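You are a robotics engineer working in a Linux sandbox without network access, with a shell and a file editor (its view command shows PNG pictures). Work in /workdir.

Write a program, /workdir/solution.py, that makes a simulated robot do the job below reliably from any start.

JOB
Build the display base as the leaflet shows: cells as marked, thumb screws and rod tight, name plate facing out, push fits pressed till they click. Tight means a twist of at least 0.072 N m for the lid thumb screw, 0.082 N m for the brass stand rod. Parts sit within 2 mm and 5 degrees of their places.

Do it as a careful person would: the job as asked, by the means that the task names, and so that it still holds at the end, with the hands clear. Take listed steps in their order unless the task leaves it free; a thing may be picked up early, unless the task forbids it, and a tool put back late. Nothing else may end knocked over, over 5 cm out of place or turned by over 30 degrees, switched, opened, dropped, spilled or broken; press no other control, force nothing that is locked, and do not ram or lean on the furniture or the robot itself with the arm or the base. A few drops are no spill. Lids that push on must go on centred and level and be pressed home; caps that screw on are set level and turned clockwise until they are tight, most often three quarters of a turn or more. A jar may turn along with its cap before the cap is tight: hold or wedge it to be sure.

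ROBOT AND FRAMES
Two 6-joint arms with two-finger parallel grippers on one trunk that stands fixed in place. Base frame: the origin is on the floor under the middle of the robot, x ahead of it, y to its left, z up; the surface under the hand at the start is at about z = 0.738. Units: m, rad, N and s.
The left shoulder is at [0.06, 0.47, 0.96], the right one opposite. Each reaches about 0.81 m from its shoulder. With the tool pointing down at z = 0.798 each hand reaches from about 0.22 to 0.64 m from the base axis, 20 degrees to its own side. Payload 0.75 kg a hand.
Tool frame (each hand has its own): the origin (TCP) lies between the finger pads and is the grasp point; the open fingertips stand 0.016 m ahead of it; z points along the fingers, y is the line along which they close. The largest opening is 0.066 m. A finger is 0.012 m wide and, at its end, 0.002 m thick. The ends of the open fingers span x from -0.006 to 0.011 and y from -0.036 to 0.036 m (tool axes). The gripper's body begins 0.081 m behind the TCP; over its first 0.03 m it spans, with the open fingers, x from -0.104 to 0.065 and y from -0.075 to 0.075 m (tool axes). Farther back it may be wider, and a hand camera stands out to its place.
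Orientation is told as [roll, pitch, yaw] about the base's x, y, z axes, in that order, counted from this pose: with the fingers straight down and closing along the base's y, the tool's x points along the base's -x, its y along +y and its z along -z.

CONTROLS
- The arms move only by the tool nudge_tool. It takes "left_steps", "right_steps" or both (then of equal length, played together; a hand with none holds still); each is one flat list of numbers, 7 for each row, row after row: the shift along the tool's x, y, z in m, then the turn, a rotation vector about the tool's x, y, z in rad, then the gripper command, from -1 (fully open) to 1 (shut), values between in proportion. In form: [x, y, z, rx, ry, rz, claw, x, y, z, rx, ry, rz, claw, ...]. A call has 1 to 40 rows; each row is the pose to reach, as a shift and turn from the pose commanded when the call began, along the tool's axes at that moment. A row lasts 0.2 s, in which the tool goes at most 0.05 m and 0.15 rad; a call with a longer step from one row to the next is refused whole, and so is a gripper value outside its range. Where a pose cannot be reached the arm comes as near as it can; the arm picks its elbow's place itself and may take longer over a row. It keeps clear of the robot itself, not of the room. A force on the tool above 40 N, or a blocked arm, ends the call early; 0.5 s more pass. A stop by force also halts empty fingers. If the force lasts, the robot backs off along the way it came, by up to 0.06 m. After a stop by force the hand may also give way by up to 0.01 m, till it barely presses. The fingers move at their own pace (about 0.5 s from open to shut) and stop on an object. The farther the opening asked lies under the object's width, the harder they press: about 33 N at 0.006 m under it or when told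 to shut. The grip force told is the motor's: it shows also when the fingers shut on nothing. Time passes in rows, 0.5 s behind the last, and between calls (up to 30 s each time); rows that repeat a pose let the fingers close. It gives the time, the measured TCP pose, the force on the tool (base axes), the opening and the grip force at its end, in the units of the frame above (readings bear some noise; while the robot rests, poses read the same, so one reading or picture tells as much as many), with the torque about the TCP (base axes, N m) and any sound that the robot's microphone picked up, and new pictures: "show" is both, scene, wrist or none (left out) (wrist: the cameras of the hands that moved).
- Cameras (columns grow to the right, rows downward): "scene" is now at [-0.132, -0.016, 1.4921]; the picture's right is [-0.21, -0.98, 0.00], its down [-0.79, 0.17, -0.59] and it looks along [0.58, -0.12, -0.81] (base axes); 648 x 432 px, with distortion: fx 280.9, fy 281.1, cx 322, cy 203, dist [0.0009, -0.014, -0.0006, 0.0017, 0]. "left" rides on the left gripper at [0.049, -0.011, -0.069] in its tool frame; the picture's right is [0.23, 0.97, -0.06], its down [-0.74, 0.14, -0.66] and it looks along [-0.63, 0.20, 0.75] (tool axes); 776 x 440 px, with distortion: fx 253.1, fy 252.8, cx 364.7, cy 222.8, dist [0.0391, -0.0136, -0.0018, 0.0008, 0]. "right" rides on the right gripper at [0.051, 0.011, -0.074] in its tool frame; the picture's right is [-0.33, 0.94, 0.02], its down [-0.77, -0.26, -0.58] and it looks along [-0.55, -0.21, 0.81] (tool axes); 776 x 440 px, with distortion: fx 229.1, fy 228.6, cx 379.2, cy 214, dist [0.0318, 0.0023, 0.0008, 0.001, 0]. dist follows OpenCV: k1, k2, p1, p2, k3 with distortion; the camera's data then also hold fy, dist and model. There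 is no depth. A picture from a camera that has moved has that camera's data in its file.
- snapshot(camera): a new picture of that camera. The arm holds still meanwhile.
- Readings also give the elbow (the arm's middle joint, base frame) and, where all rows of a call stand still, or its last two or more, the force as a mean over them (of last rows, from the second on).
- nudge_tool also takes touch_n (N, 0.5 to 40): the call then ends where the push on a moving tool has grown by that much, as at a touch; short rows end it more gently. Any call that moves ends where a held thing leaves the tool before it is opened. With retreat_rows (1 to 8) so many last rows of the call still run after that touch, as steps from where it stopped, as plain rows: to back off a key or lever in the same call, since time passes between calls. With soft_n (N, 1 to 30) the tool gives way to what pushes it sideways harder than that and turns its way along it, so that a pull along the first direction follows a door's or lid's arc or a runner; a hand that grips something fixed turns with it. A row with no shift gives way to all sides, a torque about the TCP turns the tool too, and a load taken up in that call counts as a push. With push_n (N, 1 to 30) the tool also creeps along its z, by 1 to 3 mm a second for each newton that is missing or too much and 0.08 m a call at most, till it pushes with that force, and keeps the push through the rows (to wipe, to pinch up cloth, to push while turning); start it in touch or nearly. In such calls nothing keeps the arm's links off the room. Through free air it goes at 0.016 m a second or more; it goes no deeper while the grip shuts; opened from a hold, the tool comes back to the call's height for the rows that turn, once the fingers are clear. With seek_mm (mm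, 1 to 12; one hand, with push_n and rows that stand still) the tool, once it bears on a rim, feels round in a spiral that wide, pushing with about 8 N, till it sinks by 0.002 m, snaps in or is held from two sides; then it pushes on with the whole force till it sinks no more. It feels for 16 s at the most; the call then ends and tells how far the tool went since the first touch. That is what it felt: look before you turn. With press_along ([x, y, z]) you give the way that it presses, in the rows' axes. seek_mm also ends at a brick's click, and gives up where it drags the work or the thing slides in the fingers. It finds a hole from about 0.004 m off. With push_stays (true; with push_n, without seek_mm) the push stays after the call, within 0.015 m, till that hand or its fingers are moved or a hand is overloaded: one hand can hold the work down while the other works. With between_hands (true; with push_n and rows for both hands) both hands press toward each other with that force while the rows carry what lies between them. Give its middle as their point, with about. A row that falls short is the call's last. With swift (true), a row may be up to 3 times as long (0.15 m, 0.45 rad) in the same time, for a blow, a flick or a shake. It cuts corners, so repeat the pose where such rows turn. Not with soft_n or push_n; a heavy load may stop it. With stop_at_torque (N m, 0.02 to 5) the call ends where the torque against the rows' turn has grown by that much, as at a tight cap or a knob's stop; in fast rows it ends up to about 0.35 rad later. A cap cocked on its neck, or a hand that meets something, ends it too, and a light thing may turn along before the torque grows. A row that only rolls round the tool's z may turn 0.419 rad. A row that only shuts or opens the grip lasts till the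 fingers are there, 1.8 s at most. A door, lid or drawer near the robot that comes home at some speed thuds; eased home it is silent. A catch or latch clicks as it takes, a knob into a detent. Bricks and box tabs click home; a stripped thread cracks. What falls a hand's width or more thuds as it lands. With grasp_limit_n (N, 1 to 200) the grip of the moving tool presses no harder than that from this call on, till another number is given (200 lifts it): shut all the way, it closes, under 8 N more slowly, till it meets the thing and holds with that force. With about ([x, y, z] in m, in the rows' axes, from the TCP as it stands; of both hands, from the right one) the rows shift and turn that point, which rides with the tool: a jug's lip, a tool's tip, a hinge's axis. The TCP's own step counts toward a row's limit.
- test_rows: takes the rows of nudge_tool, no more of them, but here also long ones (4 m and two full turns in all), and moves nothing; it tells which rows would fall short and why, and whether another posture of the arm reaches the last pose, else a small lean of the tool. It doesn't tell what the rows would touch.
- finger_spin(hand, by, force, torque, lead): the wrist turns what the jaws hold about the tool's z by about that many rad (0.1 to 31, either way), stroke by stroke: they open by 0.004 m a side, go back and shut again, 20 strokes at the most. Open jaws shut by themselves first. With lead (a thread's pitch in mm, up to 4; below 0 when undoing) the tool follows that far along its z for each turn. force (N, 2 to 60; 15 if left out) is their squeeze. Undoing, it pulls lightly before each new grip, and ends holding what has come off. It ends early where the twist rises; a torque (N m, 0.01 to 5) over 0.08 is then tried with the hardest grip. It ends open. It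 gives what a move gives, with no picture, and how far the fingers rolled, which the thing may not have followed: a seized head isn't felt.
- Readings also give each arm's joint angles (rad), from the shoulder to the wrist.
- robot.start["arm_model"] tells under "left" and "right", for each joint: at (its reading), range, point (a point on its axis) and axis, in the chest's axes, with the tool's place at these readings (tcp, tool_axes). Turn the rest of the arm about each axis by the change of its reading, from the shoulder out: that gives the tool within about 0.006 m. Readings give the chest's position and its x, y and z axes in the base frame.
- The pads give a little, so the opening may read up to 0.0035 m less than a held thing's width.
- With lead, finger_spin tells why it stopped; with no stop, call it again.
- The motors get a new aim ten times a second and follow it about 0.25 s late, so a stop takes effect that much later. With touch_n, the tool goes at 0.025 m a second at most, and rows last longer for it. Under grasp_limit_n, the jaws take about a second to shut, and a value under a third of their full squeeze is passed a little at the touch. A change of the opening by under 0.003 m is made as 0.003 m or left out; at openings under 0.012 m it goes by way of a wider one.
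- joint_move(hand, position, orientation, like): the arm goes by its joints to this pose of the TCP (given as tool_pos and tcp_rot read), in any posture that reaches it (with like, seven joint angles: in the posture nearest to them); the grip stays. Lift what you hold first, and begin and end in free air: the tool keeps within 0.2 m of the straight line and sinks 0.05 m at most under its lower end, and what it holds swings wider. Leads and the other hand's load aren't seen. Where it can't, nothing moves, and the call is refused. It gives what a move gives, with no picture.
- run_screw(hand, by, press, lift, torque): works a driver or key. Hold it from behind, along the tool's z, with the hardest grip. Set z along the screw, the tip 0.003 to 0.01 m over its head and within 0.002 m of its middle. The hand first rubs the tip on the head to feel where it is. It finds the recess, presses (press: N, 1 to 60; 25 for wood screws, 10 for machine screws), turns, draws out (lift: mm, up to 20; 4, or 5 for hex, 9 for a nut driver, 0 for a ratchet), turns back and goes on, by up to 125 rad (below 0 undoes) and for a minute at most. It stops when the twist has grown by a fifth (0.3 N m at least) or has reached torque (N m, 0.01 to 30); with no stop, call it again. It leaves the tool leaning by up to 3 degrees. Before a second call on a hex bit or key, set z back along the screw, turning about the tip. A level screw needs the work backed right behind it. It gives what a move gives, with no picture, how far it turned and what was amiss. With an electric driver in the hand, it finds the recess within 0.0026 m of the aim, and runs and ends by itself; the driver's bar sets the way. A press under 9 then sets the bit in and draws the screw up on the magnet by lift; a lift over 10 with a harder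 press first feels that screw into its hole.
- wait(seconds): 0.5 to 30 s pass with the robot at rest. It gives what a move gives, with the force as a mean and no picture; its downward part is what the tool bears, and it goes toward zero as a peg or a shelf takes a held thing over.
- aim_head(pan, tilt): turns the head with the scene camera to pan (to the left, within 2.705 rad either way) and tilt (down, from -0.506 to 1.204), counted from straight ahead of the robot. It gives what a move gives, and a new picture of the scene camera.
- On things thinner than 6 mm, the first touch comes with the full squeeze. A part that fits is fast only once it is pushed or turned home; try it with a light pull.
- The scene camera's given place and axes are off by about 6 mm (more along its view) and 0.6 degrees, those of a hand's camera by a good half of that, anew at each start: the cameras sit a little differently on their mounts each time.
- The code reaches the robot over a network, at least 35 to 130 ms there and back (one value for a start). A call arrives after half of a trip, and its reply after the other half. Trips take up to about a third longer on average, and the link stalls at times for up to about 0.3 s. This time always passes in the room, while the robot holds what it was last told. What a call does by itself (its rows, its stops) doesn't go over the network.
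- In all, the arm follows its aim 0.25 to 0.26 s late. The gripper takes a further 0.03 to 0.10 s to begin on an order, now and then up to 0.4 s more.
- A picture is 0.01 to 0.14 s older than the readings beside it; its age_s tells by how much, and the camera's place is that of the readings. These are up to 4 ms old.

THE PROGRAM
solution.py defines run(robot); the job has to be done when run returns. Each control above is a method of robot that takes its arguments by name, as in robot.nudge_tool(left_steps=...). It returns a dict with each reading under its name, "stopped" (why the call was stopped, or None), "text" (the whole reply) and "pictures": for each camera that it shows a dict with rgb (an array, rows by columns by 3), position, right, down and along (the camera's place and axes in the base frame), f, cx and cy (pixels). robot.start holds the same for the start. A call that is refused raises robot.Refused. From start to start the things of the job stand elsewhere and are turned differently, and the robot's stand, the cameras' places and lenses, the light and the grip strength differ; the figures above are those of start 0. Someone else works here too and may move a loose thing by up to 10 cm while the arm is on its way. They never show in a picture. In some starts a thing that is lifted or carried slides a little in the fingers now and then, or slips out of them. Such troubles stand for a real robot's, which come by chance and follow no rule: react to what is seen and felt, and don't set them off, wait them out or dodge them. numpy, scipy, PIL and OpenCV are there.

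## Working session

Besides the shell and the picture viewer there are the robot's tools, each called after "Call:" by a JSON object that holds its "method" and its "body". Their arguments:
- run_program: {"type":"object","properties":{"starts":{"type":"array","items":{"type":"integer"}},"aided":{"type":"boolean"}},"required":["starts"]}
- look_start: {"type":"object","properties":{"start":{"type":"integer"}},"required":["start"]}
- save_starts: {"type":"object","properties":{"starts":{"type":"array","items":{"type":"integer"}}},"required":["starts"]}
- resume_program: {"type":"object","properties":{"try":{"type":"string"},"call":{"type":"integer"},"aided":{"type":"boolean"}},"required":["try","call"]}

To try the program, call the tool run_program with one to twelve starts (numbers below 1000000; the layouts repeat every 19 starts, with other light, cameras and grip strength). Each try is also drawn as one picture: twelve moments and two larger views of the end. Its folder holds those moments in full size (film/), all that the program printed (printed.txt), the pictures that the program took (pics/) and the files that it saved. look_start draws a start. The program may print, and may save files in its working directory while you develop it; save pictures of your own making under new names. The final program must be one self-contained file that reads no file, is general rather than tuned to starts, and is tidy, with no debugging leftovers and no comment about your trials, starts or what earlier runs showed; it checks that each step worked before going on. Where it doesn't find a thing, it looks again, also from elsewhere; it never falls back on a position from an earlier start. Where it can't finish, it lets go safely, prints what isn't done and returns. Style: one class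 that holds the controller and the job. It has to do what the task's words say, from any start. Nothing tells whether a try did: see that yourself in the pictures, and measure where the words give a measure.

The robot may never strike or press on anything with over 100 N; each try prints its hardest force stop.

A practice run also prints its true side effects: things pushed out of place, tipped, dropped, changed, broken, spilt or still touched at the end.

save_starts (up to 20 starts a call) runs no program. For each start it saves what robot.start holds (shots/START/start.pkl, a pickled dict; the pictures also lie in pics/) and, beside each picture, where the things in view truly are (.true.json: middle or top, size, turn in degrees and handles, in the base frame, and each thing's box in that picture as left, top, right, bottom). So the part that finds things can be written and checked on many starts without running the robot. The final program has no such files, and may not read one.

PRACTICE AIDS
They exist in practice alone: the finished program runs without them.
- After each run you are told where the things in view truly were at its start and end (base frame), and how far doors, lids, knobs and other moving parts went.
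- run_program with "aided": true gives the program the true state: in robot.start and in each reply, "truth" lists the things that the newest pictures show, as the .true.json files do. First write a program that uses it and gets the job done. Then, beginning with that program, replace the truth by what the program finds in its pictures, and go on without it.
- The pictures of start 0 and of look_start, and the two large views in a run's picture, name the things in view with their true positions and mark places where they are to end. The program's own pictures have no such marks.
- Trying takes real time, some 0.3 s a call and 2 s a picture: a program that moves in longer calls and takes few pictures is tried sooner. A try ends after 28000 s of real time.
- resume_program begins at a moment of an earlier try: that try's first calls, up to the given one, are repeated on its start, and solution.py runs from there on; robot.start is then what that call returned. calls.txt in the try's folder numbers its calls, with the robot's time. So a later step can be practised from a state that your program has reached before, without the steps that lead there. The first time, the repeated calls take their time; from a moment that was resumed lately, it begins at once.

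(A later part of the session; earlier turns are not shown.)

```bash
cd /workdir; cat src/m_motion.py src/n_look.py
```

```text
# ---------------------------------------------------------------- the controller

DROOP = np.array([0, 2.6, 2.3, 12, 5, 0]) / 1000
FRICTION = np.array([2.7, 3.4, 7, 2.5, 2.6, 3.6]) / 1000
LOAD_FRICTION = np.array([0, 1.45, 0, 2.7, 3.6, 0]) / 1000
OPENING = 0.066
STIFFNESS = np.array([130.0, 265, 227, 78, 44, 10])
PATIENCE = 8
TRUNK_EDGE = (0.18, 0.86)
PARK = {"left": (0.24, 0.55, 1.03), "right": (0.24, -0.62, 1.03)}
# What is learnt of an arm: its base (shift, turn), joint zeros, sag, camera mount (shift, turn) and the kit's scale.
ERROR_SIZES = np.r_[[12 * MM] * 3, 0.1 * DEG, 0.1 * DEG, 0.8 * DEG, np.array([1.5, 0.7, 0.7, 3, 2, 3]) * DEG,
                    0, 0.0005, 0.0015, 0.005, 0.005, 0, [5 * MM] * 3, [0.5 * DEG] * 3, 0.015]


class Setback(Exception):
    """A step did not work out."""


class Builder:
    """The controller and the job. All poses are in the frame of the kit unless they are named as read."""

    def __init__(self, robot):
        self.robot = robot
        self.arms = {hand: Record(hand=hand, claw=-1.0, load=None, errors=np.zeros(len(ERROR_SIZES)),
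                                  sizes=ERROR_SIZES.copy(), sightings=[], doubt=np.diag(ERROR_SIZES),
                                  fix=np.eye(4), trim=np.zeros((3, 6)), parked=False, astray=False) for hand in HANDS}
        self.steps, self.parts, self.furniture, self.in_work = copy.deepcopy(STEPS), [], [], None
        self.random = np.random.default_rng(0)
        self.take(robot.start)

    # ------------------------------------------------------------ readings

    def take(self, reply):
        for arm in self.arms.values():
            arm.read = read_pose(reply, arm.hand)
            arm.q = joints_for(arm.hand, arm.read)
            arm.width = reply[arm.hand + "_width"]
            arm.wrench = np.r_[reply[arm.hand + "_wrist_force"], reply[arm.hand + "_moment"]]
        return self.listen(reply)

    def listen(self, reply):
        """Notes which push fit has clicked home or come off again: that of the part in work, or else the one next to it."""
        work, heard = self.in_work, " ".join(re.findall(r"^heard.*", reply.get("text", ""), re.MULTILINE))
        for sound in re.findall("snap|click|pop", heard):
            parts = [part for part in self.parts
                     if part.kind in PRESSES and (part.step or part is work) and part.fast == (sound == "pop")]
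            gaps = [-1 if part is work else gap_between([(work.model, work.pose)], [(part.model, part.pose)], 1) for part in parts]
            if parts:
                parts[np.argmin(gaps)].fast = sound != "pop"
        return reply

    def base(self, errors):
        """The robot's base frame, as seen from the kit."""
        return stepped(np.eye(4), errors[:6]) @ inv(self.kit)

    def tool(self, arm, q=None, errors=None):
        """Where the tool truly is when the joints read q."""
        q, errors = arm.q if q is None else q, arm.errors if errors is None else errors
        return arm.fix @ self.base(errors) @ forward(arm.hand, q + errors[6:12] + errors[12:18] * weight_torques(q))

    def joints(self, arm, T):
        """The readings at which the tool truly is at T, or None where it can't get."""
        T = inv(arm.fix @ self.base(arm.errors)) @ T
        q = joints_for(arm.hand, T) - arm.errors[6:12]
        q = q - arm.errors[12:18] * weight_torques(q)
        q[5] = wrap(q[5])
        if T[0, 3] < 0.42 and (apply(forward(arm.hand, q), HAND_BODY.frame[::7])[:, ::2] < TRUNK_EDGE).all(1).any():
            return None
        return q if (q > JOINT_LOW).all() and (q < JOINT_HIGH).all() else None

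    def mount(self, arm, errors=None):
        """The hand camera's pose in the tool's frame."""
        return stepped(arm.mount, (arm.errors if errors is None else errors)[18:24])

    # ------------------------------------------------------------ moving

    def jump(self, arm, T):
        """Moves in free air to a pose as read; afterwards the commanded pose is known."""
        orientation = Rotation.from_matrix(T[:3, :3] @ POINTING_DOWN).as_euler("xyz")
        self.take(self.robot.joint_move(hand=arm.hand, position=T[:3, 3].tolist(), orientation=orientation.tolist()))
        arm.aim, arm.astray = joints_for(arm.hand, T), False

    def send(self, arm, aims, swift=False):
        """Commands joint angles one after the other, in as many rows and calls as it takes."""
        rows = [arm.aim]
        for aim in aims:
            step = step_between(forward(arm.hand, rows[-1]), forward(arm.hand, aim))
            count = int(max(norm(step[:3]) / 0.045, norm(step[3:]) / (0.42 if swift else 0.14))) + 1
            rows += list(np.linspace(rows[-1], aim, count + 1)[1:])
        for first in range(1, len(rows), 40):
            back = inv(forward(arm.hand, arm.aim))
            steps = [np.r_[step_between(np.eye(4), back @ forward(arm.hand, row)), arm.claw] for row in rows[first:first + 40]]
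            reply = self.take(self.robot.nudge_tool(**{arm.hand + "_steps": np.ravel(steps).tolist()}, swift=swift))
            arm.aim = rows[first:first + 40][-1]
            if reply["stopped"]:
                self.halted(arm, reply["stopped"])

    def halted(self, arm, reason):
        """After a move that was cut short the commanded pose is known only roughly."""
        arm.aim, arm.astray = self.resting_aim(arm.q), True
        raise Setback(f"the {arm.hand} arm was stopped: {reason}")

    def resting_aim(self, q, way=0):
        """The command that holds the joints at q, on the verge of moving in the given directions."""
        torques = weight_torques(q)
        return q - DROOP * torques + way * (FRICTION + LOAD_FRICTION * abs(torques))

    def follow(self, arm, path, free=True, swift=False):
        """Leads the joints along a path, the commands running ahead by the friction last felt in free air."""
        start, aims, joints = arm.q, [], np.arange(6)
        arm.trim *= np.exp(-abs(path[-1] - start) / 0.05)
        for before, q in zip([start, *path], path):
            moving = (abs(path[-1] - start) > 0.0003) | (abs(q - before) > 0.0003)
            way = np.sign(q - before).astype(int) * moving
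            aims.append(self.resting_aim(q, way) + arm.trim[way, joints])
        self.send(arm, aims + aims[-1:], swift)
        if free:
            miss = step_between(arm.read, forward(arm.hand, path[-1]))
            if norm(miss[:3]) > 0.012 or norm(miss[3:]) > 0.1:
                self.halted(arm, "it fell short")
            arm.trim[way, joints] += 0.7 * abs(way) * np.clip(path[-1] - arm.q, -0.008, 0.008)
            arm.trim[0] = arm.trim[way, joints]

    def bear(self, arm, path, forces, point=TIP, swift=False):
        """Leads the joints along a path while a point of the tool bears on the work with the given forces (N)."""
        if any(q is None for q in path):
            raise Setback(f"the {arm.hand} arm can't reach that far")
        aims = []
        for before, q, force in zip([path[0], *path], path, np.array(forces) @ self.base(arm.errors)[:3, :3]):
            T, jacobian = arm_frames(arm.hand, q + arm.errors[6:12])
            torques = np.r_[force, np.cross(T[:3, :3] @ point, force)] @ jacobian
            moving = (abs(path[-1] - path[0]) > 0.001) | (abs(q - before) > 0.002)
            aims.append(self.resting_aim(q, np.sign(q - before) * moving) + arm.trim[0] + torques / STIFFNESS)
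        self.send(arm, aims + aims[-1:], swift)

    def press(self, arm, forces):
        """Leans straight down on what the hand touches, with one force after the other (N)."""
        self.bear(arm, [arm.q] * len(forces), -np.outer(forces, UP))

    def eased(self, arm, corners, speed=0.04):
        """Rows along a line of joint angles, starting and ending gently; speed is in m a row."""
        corners = np.array(corners)
        lengths = [max(norm(step[:3]), 0.3 * norm(step[3:]), 1e-6)
                   for step in (arm_frames(arm.hand, (a + b) / 2)[1] @ (b - a) for a, b in zip(corners, corners[1:]))]
        marks = np.r_[0, np.cumsum(lengths)]
        left, rows = 0.0, []
        while left < marks[-1]:
            rows.append([np.interp(marks[-1] - left, marks, joint) for joint in corners.T])
            left += min(speed, 0.0015 + 0.7 * left, 0.004 + 0.5 * (marks[-1] - left))
        return list(np.array(rows[::-1]))

    def line(self, arm, A, B):
        """Joint angles along the straight way from one pose of the tool to another, or None."""
        step = step_between(A, B)
        count = int(max(norm(step[:3]) / 0.01, norm(step[3:]) / 0.1)) + 1
        path = [self.joints(arm, stepped(A, step * k / count)) for k in range(1, count + 1)]
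        if any(q is None for q in path) or abs(np.diff(path, axis=0)).max(initial=0) > 1:
            return None
        return path

    def slide(self, arm, T, speed=0.02, **options):
        """Moves the tool straight to a pose nearby."""
        path = self.line(arm, self.tool(arm), T)
        if path is None or abs(path[0] - arm.q).max() > 1:
            raise Setback(f"the {arm.hand} arm can't reach that far")
        self.follow(arm, self.eased(arm, [arm.q, *path], speed), **options)

    def settle(self, arm, T, point, tolerance, tries):
        """Brings a point of the tool over its place at T; small misses are left to the wrist, which sticks least."""
        lever = pose(p=point)
        for _ in range(tries):
            now = self.tool(arm) @ lever
            miss = step_between(now, T @ lever)
            if norm(miss[:3]) > 2.5 * MM or norm(miss[3:]) > 1.2 * DEG:
                self.slide(arm, T)
            elif norm(miss[:2]) > tolerance:
                slopes = np.array([step_between(now, self.tool(arm, arm.q + 0.001 * joint) @ lever) for joint in np.eye(6)[3:]])
                weights = np.array([1, 1, 0.1, 0.02, 0.02, 0.04])
                change = 0.001 * np.linalg.lstsq((slopes * weights).T, miss * weights, rcond=None)[0]
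                self.follow(arm, [arm.q + np.r_[0, 0, 0, change]])
            else:
                return

    # ------------------------------------------------------------ keeping clear

    def scenery(self, *without):
        """All that stands on the table, as (model, pose) pairs."""
        held = [arm.load for arm in self.arms.values()]
        return [(thing.model, thing.pose) for thing in (self.mat, self.box, *self.parts)
                if not any(thing is other for other in (*without, *held))]

    def clearance(self, arm, T, limit):
        """How near the hand and its load come to anything, with the tool at T."""
        movers = hand_at(T, arm.width)
        if arm.load:
            movers.append((arm.load.model, T @ arm.load.in_hand))
        return gap_between(movers, self.scenery() + self.furniture, limit)

    def raised(self, arm, T, height):
        """Joint angles along a way from T up to a height, drawn in toward the shoulder where the arm is too short."""
        rise = max(height - T[2, 3], 0)
        inward = unit((apply(self.base(arm.errors), SHOULDER[arm.hand]) - T[:3, 3]) * (1, 1, 0))
        for pull in (0, 0.2, 0.5, -0.4):
            path = self.line(arm, T, shifted(T, rise * (UP + pull * inward))) if rise else []
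            if path is not None:
                return path
        return None

    def travel(self, arm, T):
        """Takes the tool to a pose in free air, over whatever stands between."""
        if arm.astray and self.clearance(arm, self.tool(arm), 0.02) > 0.015:
            self.jump(arm, forward(arm.hand, self.resting_aim(arm.q)))
        if norm(self.tool(arm)[:3, 3] - T[:3, 3]) > 0.1:
            arm.fix = np.eye(4)
        goal, here = self.joints(arm, T), self.tool(arm)
        if goal is None:
            raise Setback(f"the {arm.hand} arm can't reach that far")
        enough = min(self.clearance(arm, end, 0.025) for end in (here, T)) - 2 * MM
        routes = []
        for height in (0, 0.09, 0.13, 0.17, 0.22, 0.27, 0.33):
            up, down = self.raised(arm, here, height), self.raised(arm, T, height)
            if up is None or down is None:
                continue
            up, down = [arm.q, *up], [*down[::-1], goal]
            across = np.linspace(up[-1], down[0], int(abs((up[-1] - down[0]) * (3, 3, 3, 1.5, 1.5, 0.7)).max() / 0.1) + 3)
            gap = min(self.clearance(arm, self.tool(arm, q), 0.025) for q in [*up[::2], *across, *down[::2]])
            routes.append((gap, [*up, *across[1:-1], *down]))
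            if gap >= enough:
                break
        gap, route = max(routes, key=lambda route: route[0], default=(-1, None))
        if gap < min(enough, 6 * MM):
            raise Setback(f"the {arm.hand} arm finds no free way")
        arm.parked = False
        self.follow(arm, self.eased(arm, route))

    def park(self, arm):
        if not arm.parked:
            self.travel(arm, inv(self.kit) @ pose(POINTING_DOWN, PARK[arm.hand]))
            arm.parked = True

    def call_up(self, arm):
        """Gives the table to one arm."""
        for other in self.arms.values():
            if other is not arm:
                self.park(other)
        return arm

    # ------------------------------------------------------------ looking

    def look(self, arm):
        """A new picture from a hand's camera, placed where the camera truly is."""
        view = make_view(self.listen(self.robot.snapshot(camera=arm.hand))["pictures"][arm.hand])
        self.place_view(arm, view, arm.q, arm.width)
        return view

    def place_view(self, arm, view, q, width):
        view.arm, view.q, view.width, view.tool = arm, q, width, self.tool(arm, q)
        view.pose, view.cover = view.tool @ self.mount(arm), fingers_at(view.tool, width)

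    def sighting_miss(self, arm, sighting, errors):
        """How far a camera pose that was measured lies from the one that the errors give."""
        camera, stretch = self.mount(arm, errors), 1.0
        if sighting.q is not None:
            camera = self.tool(arm, sighting.q, errors) @ camera
            stretch = arm.scale * (1 + errors[24]) / sighting.scale
        pivot = pose(p=stretch * sighting.pivot)
        return step_between(pivot, camera @ inv(pose(sighting.camera, stretch * sighting.camera[:3, 3])) @ pivot)

    def sighting_slopes(self, arm, sighting, steps):
        miss = self.sighting_miss(arm, sighting, arm.errors)
        return miss, np.array([100 * (self.sighting_miss(arm, sighting, arm.errors + step / 100) - miss) for step in steps.T]).T

    def calibrate(self, arm, view):
        """Learns from where a picture shows the fingers and the kit how the arm's readings err."""
        known = [(self.box.model, self.box.pose), (self.mat.model, self.mat.pose)]
        ray = unit(view.tool[:3, 3] - view.pose[:3, 3])
        trials = ((None, moved_view(view, inv(view.tool)), fingers_at(np.eye(4), view.width), [], np.zeros(3)),
                  (view.q, view, known, self.scenery(self.box, self.mat), view.pose[:3, 3] - ray * view.pose[2, 3] / ray[2]))
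        trials[0][1].cover = []
        for q, seen, things, others, pivot in trials:
            sighting = Record(q=q, camera=seen.pose, pivot=pivot, scale=self.scale)
            slopes = self.sighting_slopes(arm, sighting, arm.doubt)[1]
            doubt = np.linalg.cholesky(slopes @ slopes.T + spread(1, 0.3) ** 2)
            for rough in (1, 0.3):
                result = fit([moved_view(seen, sighting.camera @ inv(seen.pose))], things, others, pivot,
                             rough * doubt + (1 - rough) * spread(1.5, 0.5))
                sighting.camera = inv(result.move) @ sighting.camera
            good = result.share > 0.55 and result.count > 60
            if good:
                sighting.weights = np.linalg.inv(np.linalg.cholesky(result.covariance + spread(0.2, 0.06) ** 2))
                arm.sightings.append(sighting)
        for _ in range(2):
            weight, pull = np.eye(len(arm.sizes)), arm.errors / (arm.sizes + 1e-12)
            for sighting in arm.sightings:
                miss, slopes = (sighting.weights @ a for a in self.sighting_slopes(arm, sighting, np.diag(arm.sizes)))
                trust = 1 / (1 + miss @ miss / 20) if hasattr(sighting, "used") else 1.0
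                weight, pull, sighting.used = weight + trust * slopes.T @ slopes, pull + trust * slopes.T @ miss, True
            arm.errors = arm.errors - arm.sizes * np.linalg.solve(weight, pull)
        arm.doubt = arm.sizes[:, None] * np.linalg.cholesky(np.linalg.inv(weight))
        if arm.sizes[24]:
            self.set_scale(arm.scale * (1 + arm.errors[24]))
        return good

    def set_scale(self, scale):
        self.scale = scale
        self.mat = Record(kind="mat", model=solid(mat_shapes(), scale), pose=np.eye(4))
        self.box = Record(kind="box", model=solid(box_shapes(), scale), pose=np.eye(4))

    def vantage(self, arm, point, distance, lowest, earlier=(), way=-UP):
        """A pose of the tool from which its camera sees a point about that way, unlike the earlier postures given."""
        random, mount, options = self.random, self.mount(arm), []
        sight = unit(mount[:3, :3] @ (0, -0.3, 1) * (1, 0.3, 1))
        for _ in range(500):
            R = turn(np.r_[random.normal(size=2) * 0.35, 0]) @ rz(random.uniform(0, 2 * math.pi)) @ POINTING_DOWN
            far = distance * random.uniform(1, 1.25)
            T = pose(R, point - R @ (mount[:3, 3] + far * sight))
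            q = self.joints(arm, T)
            if q is not None and T[2, 3] > lowest and R[2, 2] < -0.7:
                novelty = min([norm((q - other) * (1, 1, 1, 2, 1, 0.7)) for other in earlier] + [1.3])
                cost = -5 * R @ sight @ way + 2 * far / distance - novelty + 0.1 * norm(q - arm.q) + 3 * max(0.7 - q[2], 0)
                options.append((cost, len(options), T))
        for _, _, T in sorted(options):
            if self.clearance(arm, T, 0.03) >= 0.025:
                return T
        return None

    def survey(self):
        """Finds the kit from the head, then looks it over with both hands, which also calibrates them."""
        for arm in self.arms.values():
            arm.mount = inv(arm.read) @ make_view(self.robot.start["pictures"][arm.hand]).pose
            self.jump(arm, pose(POINTING_DOWN, PARK[arm.hand]))
            arm.parked = True
        for pan, tilt in ((-0.1, 0.9), (0.2, 1.0), (-0.4, 0.8)):
            view = make_view(self.take(self.robot.aim_head(pan=pan, tilt=tilt))["pictures"]["scene"])
            self.kit, scale, share = find_kit(view)
            if share > 0.45:
                break
        else:
            raise Setback("the kit is not to be seen")
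        self.set_scale(scale)
        self.furniture = find_leaflet(moved_view(view, inv(self.kit)))
        views = []
        for hand, side in (("right", 1), ("left", -1)):
            arm = self.call_up(self.arms[hand])
            arm.scale = self.scale
            arm.sizes[24] *= not views
            postures, good = [], 0
            for x, y in SURVEY_SPOTS:
                T = self.vantage(arm, np.array([side * x, y, 0]) * MM, 0.26, 0.2 if good else 0.23, postures)
                if T is not None:
                    self.travel(arm, T)
                    postures.append(arm.q)
                    views.append(self.look(arm))
                    good += self.calibrate(arm, views[-1])
            if good < 3:
                raise Setback(f"the {hand} hand's camera does not make out the kit")
            arm.scale, arm.sizes[24], arm.errors[24] = self.scale, 0, 0
        for view in views:
            self.place_view(view.arm, view, view.q, view.width)
        return views

    def search(self, views):
        """Adds the missing parts that the views show to those that are known."""
        for view in views:
            expect(view, self.scenery() + self.furniture)
        for kind in MAIN_COLOURS:
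            wanted = COUNTS[kind] - sum(part.kind == kind for part in self.parts)
            model = solid(PART_SHAPES[kind], self.scale)
            for find in find_parts(views, kind, model, self.scenery() + self.furniture, wanted)[:wanted] if wanted else []:
                if find.score > (0.65 if kind == "plate" else 0.78):
                    self.parts.append(Record(kind=kind, model=model, pose=find.pose, step=None, fast=False, relays=0,
                                             read=kind != "plate"))
                    for view in views:
                        expect_too(view, model, find.pose)

    def look_round(self, arm, points, distance, way=-UP):
        """Pictures of some points, each in another posture."""
        views = []
        for point in points:
            T = self.vantage(self.call_up(arm), point, distance, 0.5 * distance * way[2] ** 2, [view.q for view in views], way)
            if T is not None:
                arm.claw = -1.0
                self.travel(arm, T)
                views.append(self.observe(arm))
        return views

    def read_marks(self, views):
        """Turns each cell's place so that its copper end lies on the orange mark in its bay."""
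        for step in self.steps[:COUNTS["cell"]]:
            ends = apply(self.goal(step), np.array([(6.6, 0, 18), (6.6, 0, -18)]) * self.scale * MM)
            redness = [at_pixels(view.log, project(view, ends)) @ (1, 0, -1) for view in views
                       if in_sight(view, ends, project(view, ends)).all()]
            if sum(np.sign(plus - minus) for plus, minus in redness) < 0:
                step.place = step.place @ pose(rx(math.pi))

    def lettering(self, view, plate, side):
        """How dark the marks are on the lower and on the upper half of one of the plate's faces."""
        x, z = np.meshgrid(np.arange(-26, 26.1, 0.5), np.r_[6:11, 14:19])
        points = apply(plate.pose, np.stack([x, np.full_like(x, 1.5 * side), z], -1) * plate.model.unit)
        yellow = between_pixels(view.log, project(view, points))[..., :2].mean(-1)
        return np.median((ndimage.grey_closing(yellow, (1, 15)) - yellow)[:, 8:-8], 1).reshape(2, -1).mean(1)

    def read_plate(self, plate):
        """Looks at the plate's faces and turns its pose so that the name is on its -y side and upright."""
        middle, readings = apply(plate.pose, plate.model.middle), []
        for out in (plate.pose[:3, 1], -plate.pose[:3, 1]):
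            for view in self.look_round(self.nearest_arm(middle), [middle], 0.14, -unit(out + UP)) if out[2] > -0.5 else []:
                self.recognise(view, plate)
                facing = unit(view.pose[:3, 3] - apply(plate.pose, plate.model.middle)) @ plate.pose[:3, 1]
                lower, upper = self.lettering(view, plate, np.sign(facing))
                if abs(facing) > 0.3:
                    readings.append(Record(marks=max(lower, upper), back=-np.sign(facing) * plate.pose[:3, 1],
                                           top=np.sign(upper - lower) * plate.pose[:3, 2]))
        if not readings:
            raise Setback("no camera gets to see the plate's face")
        best = max(readings, key=lambda reading: reading.marks)
        if best.marks < 0.025:
            if any(reading.back @ best.back < 0 for reading in readings):
                raise Setback("the plate shows no name")
            best = Record(back=-best.back, top=UP + plate.pose[:3, 2] / 2)
        side, upright = plate.pose[:3, 1] @ best.back, plate.pose[:3, 2] @ best.top
        flip = rz(math.pi * (side < 0)) @ ry(math.pi * (upright < 0))
        plate.pose, plate.read = plate.pose @ pose(flip, plate.model.middle) @ pose(p=-plate.model.middle), True

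    def forget(self, part):
        self.parts = [other for other in self.parts if other is not part]

    def observe(self, arm):
        """A new picture, which also tells where the mat and the box have slid and how high the hand truly is."""
        view = self.look(arm)
        self.track(view, [self.mat], [self.box, *self.parts], spread((2, 2, 0.6), (0.2, 0.2, 0.4)), 100)
        if norm(view.tool[:2, 3] - self.box.pose[:2, 3]) < 0.22 and not (arm.load and arm.load.kind == "lid"):
            built = [self.box, *(part for part in self.parts if part.step)]
            view.shows_box = self.track(view, built, [], spread((4, 4, 1.2), (0.4, 0.4, 2)), 300)
        return view

    def track(self, view, group, riders, doubt, fewest):
        """Follows things that slide on their base; what else the picture shows to be amiss is put down to the arm."""
        arm, pivot = view.arm, view.tool[:3, 3] * (1, 1, 0) + 0.02 * UP
        held = [(arm.load.model, view.tool @ arm.load.in_hand)] if arm.load else []
        result = self.match([view], group, pivot, doubt, held)
        if result.share < 0.6 or result.count < fewest:
            return False
        slid = stepped(pose(p=pivot), step_between(pose(p=pivot), result.move @ pose(p=pivot)) * (1, 1, 0, 0, 0, 1)) @ pose(p=-pivot)
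        for thing in (*group, *riders):
            thing.pose = slid @ thing.pose
        arm.fix = slid @ inv(result.move) @ arm.fix
        self.place_view(arm, view, view.q, view.width)
        return True

    def match(self, views, group, pivot, doubt, others=(), turns=(), swell=0.0):
        """The best fit for things that move as one: close to where they were, more widely, and after some turns."""
        others = [*self.scenery(*group), *others]

        def fitted(move, rough, search=True):
            things = [(thing.model, move @ thing.pose) for thing in group]
            result = fit(views, things, others, apply(move, pivot), rough * doubt, 2 if len(turns) else 3, search, swell)
            result.move = result.move @ move
            return result

        trials = [(0, fitted(np.eye(4), 0.3)), (0.03, fitted(np.eye(4), 1))]
        trials += [(0.03, fitted(pose(turn(vector), pivot) @ pose(p=-pivot), 0.7)) for vector in turns]
        if len(turns):
            trials = [(handicap, fitted(result.move, 0.5, False)) for handicap, result in trials]
        return fitted(max(trials, key=lambda trial: trial[1].closeness - trial[0])[1].move, 0.3, False)

    def refit(self, views, thing, doubt, pivot=None, turns=()):
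        """Where pictures show a thing near its known pose, and the share of its edges that they show there."""
        pivot = apply(thing.pose, thing.model.middle if pivot is None else pivot)
        result = self.match(views, [thing], pivot, doubt, (), turns, swell_of(thing.model))
        return result.move @ thing.pose, result.share
```

```bash
cd /workdir; cat src/p_handle.py src/q_seat.py src/r_screw.py
```

```text
    # ------------------------------------------------------------ picking up and putting down

    def open_to(self, arm, width):
        """Sets the opening that the fingers take with the next move."""
        arm.claw = float(np.clip(1 - 2 * width / OPENING, -1, 1))

    def grip(self, arm, width):
        self.open_to(arm, width)
        self.send(arm, [arm.aim] * 2)

    def lift(self, arm, height):
        """Draws the hand up, as straight as the arm allows."""
        T = self.tool(arm)
        path = self.raised(arm, T, T[2, 3] + height) or [arm.q - (0, 2 * height, 0, 0, 0, 0)]
        self.follow(arm, self.eased(arm, [arm.q, *path], 0.02), free=False)

    def recognise(self, view, part):
        """Updates a loose part's pose from a picture taken close to it, also if it has rolled or been moved a little way."""
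        things, middle, doubt, finds = self.scenery(part), apply(part.pose, part.model.middle), spread((4, 4, 0.7), (2, 2, 8)), []
        expect(view, things)
        tips = np.outer((-20 * DEG, 20 * DEG), unit(np.cross(UP, part.pose[:3, 2]))) if part.kind == "screw" else ()
        close = fit([view], [(part.model, part.pose)], things, middle, 0.3 * doubt, 3, False, swell_of(part.model))
        for handicap, (T, share) in ((0.03, (close.move @ part.pose, close.share)), (0, self.refit([view], part, doubt, None, tips))):
            handicap += 0.06 * (norm(apply(T, part.model.frame) - apply(part.pose, part.model.frame)).mean() > 3 * MM)
            score = max(merit([view], part.kind, part.model, things, T, share), 2 * share - 1)
            finds.append(Record(score=score - handicap, pose=T, read=part.read))
        if max(find.score for find in finds) < 0.8:
            finds += [Record(score=find.score - 0.12, pose=find.pose, read=part.kind != "plate")
                      for find in find_parts([view], part.kind, part.model, things, 1)]
        best = max(finds, key=lambda find: find.score)
        if best.score < 0.6:
            raise Setback(f"the {part.kind} is not where it was")
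        part.pose, part.read = best.pose, best.read

    def pick(self, part, plan):
        """Takes a part up as planned; gives False where a close look shows that it needs another plan."""
        arm, grasp = self.call_up(plan.arm), plan.grasp
        part.pose = plan.start
        self.open_to(arm, grasp.width + 0.025)
        self.travel(arm, shifted(self.grasp_pose(grasp, part.pose, plan.depth), 0.045 * UP))
        view = self.observe(arm)
        self.recognise(view, part)
        T = self.grasp_pose(grasp, part.pose, plan.depth)
        rooms = [self.room(shifted(T, rise * MM * UP), plan.opening, self.scenery(part), grasp.width) for rise in range(3)]
        T = shifted(T, np.argmax(np.minimum(rooms, MM) - 0.3 * MM * np.arange(3)) * MM * UP)
        if (max(rooms) < -MM or not self.line(arm, self.tool(arm), T)
                or norm(step_between(plan.start, part.pose)[3:]) > 14 * DEG or not part.read):
            return False
        self.open_to(arm, plan.opening)
        self.settle(arm, shifted(T, 0.018 * UP), TIP, MM, 3)
        self.settle(arm, T, TIP, 0.8 * MM, 2)
        part.pose, share = self.refit([self.look(arm), view], part, spread((2, 2, 0.7), (2, 2, 4)))
        if share < 0.45:
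            raise Setback(f"the {part.kind} is not where it was")
        if plan.depth < 0:
            self.slide(arm, shifted(T, -3.5 * MM * UP), 0.002, free=False)
        self.grip(arm, 0)
        if abs(arm.width - grasp.width + MM) > 2.5 * MM or arm.width < 0.5 * MM:
            raise Setback(f"the fingers missed the {part.kind}")
        held = inv(self.tool(arm)) @ part.pose
        squared = turn_onto(held[:3, :3] @ grasp.R[:, 1], np.array([0, 1.0, 0])) @ held[:3, :3]
        part.in_hand = pose(squared, apply(held, grasp.point) * (1, 0, 1)) @ pose(p=-grasp.point)
        arm.load, part.plan, part.origin = part, plan, part.pose
        self.lift(arm, 0.045)
        self.check_hold(arm, self.look(arm), 1.5)
        return True

    def check_hold(self, arm, view, play=0.6):
        """Sees how the load sits in the fingers; it slides up or down and turns between the pads more easily than else."""
        part = arm.load
        if arm.width < max(part.plan.grasp.width - 6 * MM, 0.5 * MM):
            raise Setback(f"the {part.kind} has slipped")
        part.pose = view.tool @ part.in_hand
        doubt = np.c_[spread((play, 0.4, play / 2), (1.5, 5, 1.5), view.tool), np.r_[2 * MM * UP, 0, 0, 0]]
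        swings = np.outer(np.array([-16, -8, 8, 16]) * DEG, view.tool[:3, 1])
        T, share = self.refit([view], part, doubt, part.plan.grasp.point, swings)
        if share < 0.7:
            wide = self.refit([view], part, spread((4, 0.4, 4), (2, 15, 2), view.tool), part.plan.grasp.point)
            T, share = wide if wide[1] > share + 0.08 else (T, share)
        if share < 0.4:
            raise Setback(f"the {part.kind} has shifted in the fingers")
        before, after = (project(view, apply(P, part.model.frame)) for P in (part.pose, T))
        if norm(after - before)[at_pixels(view.valid, before)].mean() > 0.4:
            part.pose, part.in_hand = T, inv(view.tool) @ T

    def release(self, arm):
        part = arm.load
        self.grip(arm, part.plan.release)
        part.pose, arm.load = self.tool(arm) @ part.in_hand, None
        self.lift(arm, 0.035)

    def put_down(self, arm, P):
        """Sets the load down in the pose P."""
        part = arm.load
        self.travel(arm, shifted(P, 0.04 * UP) @ inv(part.in_hand))
        self.check_hold(arm, self.observe(arm))
        self.settle(arm, shifted(P, 0.025 * UP) @ inv(part.in_hand), TIP, MM, 2)
        self.slide(arm, shifted(P, -1.5 * MM * UP) @ inv(part.in_hand), 0.005, free=False)
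        self.press(arm, [1, 0])
        self.release(arm)

    def put_back(self, arm):
        """Sets the load down where it came from, or else on any face and free spot that suit the hold."""
        part, options = arm.load, []
        obstacles = self.scenery() + self.furniture
        places = [(0.0 if norm(part.origin[:2, 3] - self.box.pose[:2, 3]) > 0.11 else 5.0, part.origin)]
        for spot, (rank, face) in itertools.product(self.free_spots(part), enumerate(FACES[part.kind][part.kind in THREADS:])):
            places += [(1.0 + rank, shifted(rest, spot)) for rest in rest_poses(part.kind, part.model, face, 8)]
        for (cost, P), k in itertools.product(places, range(SYMMETRY[part.kind])):
            P = P @ pose(rz(2 * math.pi * k / SYMMETRY[part.kind]))
            T = P @ inv(part.in_hand)
            q = self.joints(arm, shifted(T, 0.04 * UP)) if T[2, 2] < 0 else None
            if q is not None:
                overlap = max(-self.room(T, part.plan.release, obstacles), 0)
                options.append((cost + self.strain(q, T) + overlap / MM, len(options), shifted(P, overlap * UP)))
        if not options:
            raise Setback(f"there is nowhere to put the {part.kind} down")
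        self.put_down(arm, min(options)[2])

    # ------------------------------------------------------------ fitting parts

    def goal(self, step):
        """The pose in which a step's part has to end."""
        support = next(thing for thing in (self.box, *self.parts) if thing.kind == step.support)
        return support.pose @ pose(step.place, step.place[:3, 3] * self.scale * MM)

    def over(self, part, height, aside=(0, 0, 0), lean=(0, 0, 0)):
        """The pose of the tool that holds a part so high over its place, shifted aside and leaning."""
        P = self.goal(part.plan.step) @ part.plan.twin
        return stepped(P, np.r_[height * UP + aside, lean]) @ inv(part.in_hand)

    def offset(self, arm):
        """Where the load is, seen from its place."""
        part = arm.load
        return (self.tool(arm) @ part.in_hand - self.goal(part.plan.step))[:3, 3]

    def height(self, arm):
        return self.offset(arm)[2]

    def lower(self, arm, height, aside):
        """Feels the way down from a height in short steps, till the load rests on something."""
        while height > -2 * MM:
            self.slide(arm, self.over(arm.load, height - 4.5 * MM, aside), 0.002, free=False)
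            if self.height(arm) > height - 2 * MM:
                return
            height = self.height(arm)

    def wiggle(self, arm, force, aside=(0, 0, 0)):
        """Rubs the load round under a light push, so that it drops into a seat nearby."""
        part, count = arm.load, np.arange(1, 31)
        size, twist = force * count / count[-1], 0.003 * (SYMMETRY[part.kind] < ROUND)
        path = [self.joints(arm, self.over(part, self.height(arm), aside, angle * UP)) for angle in twist * size * np.sin(0.45 * count)]
        forces = np.c_[size * np.cos(1.05 * count), size * np.sin(1.05 * count), 0 * count] - 5.5 * UP
        self.bear(arm, path + path[:1], [*forces, -4 * UP], part.in_hand[:3, 3])

    def feel_for_hole(self, arm, attempt):
        """Rubs the leaning load's lower edge over its hole, stands it up where it catches and tells whether it sank."""
        part = arm.load
        fit, tip, obstacles = FITS[part.kind], part.in_hand[:3, 3], self.scenery() + self.furniture
        across, reach, ramp = unit(self.tool(arm)[:3, 1] * (1, 1, 0)), (3.5 + attempt) * MM, np.linspace(0, 1, 25)

        def leaning(way, spot, share=1.0):
            return self.over(part, 0, spot, share * fit.lean * np.cross(UP, way))

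        def awkwardness(way):
            T = leaning(way, (fit.rim - 4 * MM) * UP)
            q = self.joints(arm, T)
            return math.inf if q is None else self.strain(q, T) - self.room(T, arm.width, obstacles) / MM

        def rub(advance, sink, straighten):
            start = self.offset(arm) - (not straighten) * (self.offset(arm) @ across) * across
            path = [self.joints(arm, leaning(way, start + k * (advance * way - sink * UP), 1 - k * straighten)) for k in ramp]
            self.bear(arm, path, np.outer((4 - 3 * ramp) * np.sin(6 * math.pi * ramp), across) - 2 * UP, tip)

        easier, harder = sorted((side * np.cross(UP, across) for side in (1, -1)), key=awkwardness)
        way = harder if attempt % 2 and awkwardness(harder) < awkwardness(easier) + 1.5 else easier
        self.settle(arm, leaning(way, (fit.rim + 3 * MM) * UP - reach * way), tip, 0.6 * MM, 3)
        self.slide(arm, leaning(way, (fit.rim - 4.5 * MM) * UP - reach * way), 0.002, free=False)
        level, spots = max(self.height(arm), fit.rim - 2.5 * MM), [self.offset(arm)]
        while spots[-1] @ way < reach and len(spots) < 6 + attempt:
            held_up = len(spots) > 2 and (spots[-1] - spots[-2]) @ way < MM
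            if level - spots[-1][2] > (0.7 if held_up else 1.5) * MM:
                break
            rub(2.2 * MM, 0.7 * MM, 0)
            spots.append(self.offset(arm))
        rub(0, 1.5 * MM, 1)
        if self.height(arm) > level - 3 * MM:
            self.wiggle(arm, 4, self.offset(arm) * (1, 1, 0))
        if self.height(arm) < level - 1.5 * MM:
            self.lower(arm, self.height(arm), self.offset(arm) * (0.5, 0.5, 0))
        if level - 3 * MM > self.height(arm) > fit.inside / 2:
            self.wiggle(arm, 4, self.offset(arm) * (0.5, 0.5, 0))
        self.press(arm, [2, 1])
        return self.height(arm) < level - 3 * MM

    def press_home(self, arm, part, most):
        """Presses harder and harder, up to a force (N), till a part clicks."""
        last = 4
        for force in (*(force for force in (14, 23, 31) if force < most), most):
            if force and not part.fast:
                self.press(arm, np.linspace(last, force, 4)[1:])
                last = force
        self.press(arm, [last / 2, 2, 1])

    def push_in(self, arm, attempt):
        """Lowers the load straight into its seat, presses it and tells whether it went in."""
        part = arm.load
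        fit, aside = FITS[part.kind], (0, 1.5, -1.5, 3, -3)[attempt] * MM * np.cross(UP, self.tool(arm)[:3, 1])
        self.settle(arm, self.over(part, fit.rim + 3 * MM, aside), part.in_hand[:3, 3], 0.4 * MM, 3)
        self.lower(arm, fit.rim, aside)
        for force in (3.5, 5):
            if not part.fast and fit.inside < self.height(arm) < fit.rim + 3 * MM:
                self.wiggle(arm, force)
        self.press_home(arm, part, fit.force if self.height(arm) < fit.inside + 4 * MM else 0)
        self.check_hold(arm, self.observe(arm))
        return part.fast or self.height(arm) < fit.inside

    def face_seat(self, arm):
        """Of the turns in which the load fits its seat, takes the one that best suits the hold as it has come out."""
        part, obstacles, options = arm.load, self.scenery() + self.furniture, []
        fit, planned = FITS[part.kind], part.plan.twin
        for k in range(SYMMETRY[part.kind]):
            part.plan.twin = planned @ pose(rz(2 * math.pi * k / SYMMETRY[part.kind]))
            T = self.over(part, 0)
            ends = [self.joints(arm, shifted(T, height * UP)) for height in (0, fit.rim + 0.035)]
            if all(q is not None for q in ends):
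                cost = max(self.strain(q, T) for q in ends) + 4 * T[2, 1] ** 2 + 0.15 * bool(k)
                options.append((cost + 0.2 * (3 - self.room(T, part.plan.release, obstacles) / MM) ** 2, k, part.plan.twin))
        part.plan.twin = min(options)[2] if options else planned

    def insert(self, arm):
        """Brings the load into its seat and lets go."""
        part = arm.load
        fit, enter = FITS[part.kind], self.feel_for_hole if part.kind in THREADS else self.push_in
        self.face_seat(arm)
        self.travel(arm, self.over(part, fit.rim + 0.03))
        self.check_hold(arm, self.observe(arm))
        self.settle(arm, self.over(part, fit.rim + 6 * MM), part.in_hand[:3, 3], 2 * MM, 2)
        for attempt in range(5):
            self.check_hold(arm, self.observe(arm))
            if self.room(self.over(part, fit.inside - 2 * MM), arm.width, self.scenery()) < -1.5 * MM:
                raise Setback(f"the {part.kind} sits badly in the fingers")
            if enter(arm, attempt):
                part.step = part.plan.step
                return self.release(arm)
            self.lift(arm, max(fit.rim - self.height(arm), 0) + 6 * MM)
        raise Setback(f"the {part.kind} does not find its seat")

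    def seated(self, views, part):
        """Whether pictures show a part in the seat where it was let go; they also tell how deep."""
        goal, fit = self.goal(part.step) @ part.plan.twin, FITS[part.kind]
        part.pose, lean = shifted(goal, fit.inside / 3 * UP), 2 + 0.6 * fit.lean / DEG
        part.pose, share = self.refit(views, part, spread((0.6, 0.6, 1 + fit.inside / MM / 3), (lean, lean, 1)), np.zeros(3))
        miss = step_between(goal, part.pose)
        return share > 0.5 and norm(miss[:2]) < 2.5 * MM and miss[2] < fit.inside + MM

    def poke(self, part):
        """Presses a part home with the fingertips; the board takes the push through its cap once that is on."""
        top = next((other for other in self.parts if (part.kind, other.kind) == ("board", "cap") and other.step), part)
        options, obstacles = [], self.scenery(top) + self.furniture
        fold = SYMMETRY[top.kind]
        for grasp, k, arm in itertools.product(self.grasps(PRESSES[top.kind]), range(fold), self.arms.values()):
            hold = self.grasp_pose(grasp, pose(rz(2 * math.pi * k / fold)), 0)
            T = top.pose @ hold
            on_top = apply(T, TIP)[2] > top.pose[2, 3]
            q = self.joints(arm, shifted(T, 0.03 * UP)) if T[2, 2] < -0.6 and abs(T[2, 1]) < 0.15 and on_top else None
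            if q is not None and q[2] > 0.55:
                corner = np.array([np.clip(-25 * T[2, 0], -4.5, 4.5), 0, 0]) * MM
                cost = 3 * self.strain(q, T) + 0.1 * norm(q - arm.q) + 0.5 * arm.parked
                options.append((cost, len(options), arm, hold @ pose(p=-corner), grasp.width))
        for _, _, arm, hold, width in sorted(options):
            if self.room(top.pose @ hold, width, obstacles) > 0:
                break
        else:
            raise Setback(f"no hand can press the {part.kind}")
        self.open_to(self.call_up(arm), 0.04)
        self.travel(arm, shifted(top.pose @ hold, 0.025 * UP))
        self.observe(arm)
        self.open_to(arm, width)
        self.settle(arm, shifted(top.pose @ hold, 6 * MM * UP), TIP, 0.7 * MM, 3)
        self.slide(arm, shifted(top.pose @ hold, -2 * MM * UP), 0.003, free=False)
        self.press_home(arm, part, 35)
        self.open_to(arm, width + 5 * MM)
        self.lift(arm, 0.03)
        if not part.fast:
            raise Setback(f"the {part.kind} does not click")

    # ------------------------------------------------------------ screwing

    def swing(self, part):
        """The arm that turns an upright part farthest in one hold, and the tool's poses about its axis, clockwise."""
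        heights, width = THREADS[part.kind].heights, THREADS[part.kind].width
        obstacles, best = self.scenery(part) + self.furniture, (3, None, None)
        axis = pose(p=self.goal(part.step)[:3, 3])
        for tilt, height, arm in itertools.product((0, -12, -22, 22, -30, 30, -36, -42, 42, -50), heights, self.arms.values()):
            hold = pose(ry(tilt * DEG) @ POINTING_DOWN, height * part.model.unit * UP) @ pose(p=4.5 * MM * UP - TIP)
            if best[0] > 60 or gap_between([(HAND_BODY, hold)], [(part.model, pose(p=7 * MM * UP))], 0.01) < 8 * MM:
                continue
            poses = [pose(rz(-yaw * DEG)) @ hold for yaw in range(0, 360, 5)]
            joints = [self.joints(arm, axis @ T) for T in poses]
            free = [q is not None and q[2] > 0.55 and q[4] > 0.4 and abs(q[5]) < 2.95
                    and self.line(arm, axis @ T, shifted(axis @ T, 0.03 * UP))
                    and self.room(shifted(axis @ T, 2 * MM * UP), (width + 14) * MM, obstacles) > 1.5 * MM
                    for q, T in zip(joints, poses)]
            arc = []
            for k in range(-len(poses), len(poses)):
                smooth = free[k] and arc and abs(joints[k] - joints[k - 1]).max() < 0.25
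                arc = [*arc, poses[k]] if smooth else [poses[k]] if free[k] else []
                if len(arc) * (1 - abs(tilt) / 150) > best[0]:
                    best = (len(arc) * (1 - abs(tilt) / 150), arm, arc)
        if not best[1]:
            raise Setback(f"no hand can turn the {part.kind}")
        return best[1:]

    def tighten(self, part):
        """Turns a threaded part, stroke by stroke, till it is down and the hardest grip slips on it."""
        thread, heights, twists = THREADS[part.kind], [], []
        arm, arc = self.swing(part)
        upright = arc[0][2, 2] < -0.999
        speed, stroke = 0.09 if upright else 0.04, (len(arc) - 1) * 5 / 360

        def height():
            return (part.pose - self.goal(part.step))[2, 3]

        def holds():
            return pose(p=self.goal(part.step)[:3, 3] + np.clip(height() - 2 * MM, 0, 4 * MM) * UP) @ arc

        def tight():
            few, many = max(math.ceil(1.7 / stroke), 3), math.ceil(3.5 / stroke)
            slipped = len(twists) >= few and np.mean(twists[-few:]) > 0.1
            stalled = len(twists) > many and np.mean(twists[-many:]) > 0.065 and heights[-many] - heights[-1] < 0.8 * MM
            return (slipped or stalled) and heights[-1] < 4.5 * MM

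        self.open_to(self.call_up(arm), (thread.width + 22) * MM)
        self.travel(arm, holds()[0] @ pose(p=-0.025 * UP))
        self.observe(arm)
        while not tight():
            if len(heights) * stroke > thread.turns:
                raise Setback(f"the {part.kind} does not get tight")
            self.open_to(arm, (thread.width + 14) * MM)
            self.settle(arm, holds()[0], TIP, 1.2 * MM, 2)
            part.pose = shifted(self.goal(part.step), height() * UP)
            part.pose, _ = self.refit([self.observe(arm)], part, spread((0.3, 0.3, 2), (0.7, 0.7, 0)), np.zeros(3))
            heights.append(height())
            if norm(apply(self.tool(arm), TIP) - apply(holds()[0], TIP)) > 2 * MM:
                self.slide(arm, holds()[0])
            path = [q for q in (self.joints(arm, T) for T in holds()) if q is not None]
            self.grip(arm, 0)
            if abs(arm.width - thread.width * part.model.unit + MM) > 2.5 * MM or len(path) < 5:
                raise Setback(f"the fingers missed the {part.kind}")
            twists.append(self.twist(arm, [path[0]] + self.eased(arm, path, speed)[:-4], 2.5 if twists and height() < 5 * MM else 5, upright))
            self.open_to(arm, (thread.width + 14) * MM)
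            back = path[-4::-1] + np.outer(np.linspace(1, 0, len(path) - 3), (arm.q - path[-4]) * (upright, upright, upright, 0, 0, 0))
            self.follow(arm, [arm.q] * 3 + ([] if tight() else self.eased(arm, [arm.q, *back], speed)), swift=upright)
        self.slide(arm, self.tool(arm) @ pose(p=-0.025 * UP), free=False)

    def twist(self, arm, path, push, swift):
        """Turns what the fingers hold along a path, pushing it down; gives the torque at the end, as reckoned in two ways."""
        self.bear(arm, path, [-push * UP] * len(path), swift=swift)
        torque = (arm.wrench[3:] @ arm.read[:3, 2] + STIFFNESS[5] * (arm.q - arm.aim)[5]) / 2 / arm.read[2, 2]
        self.press(arm, [1, 0])
        return torque
```

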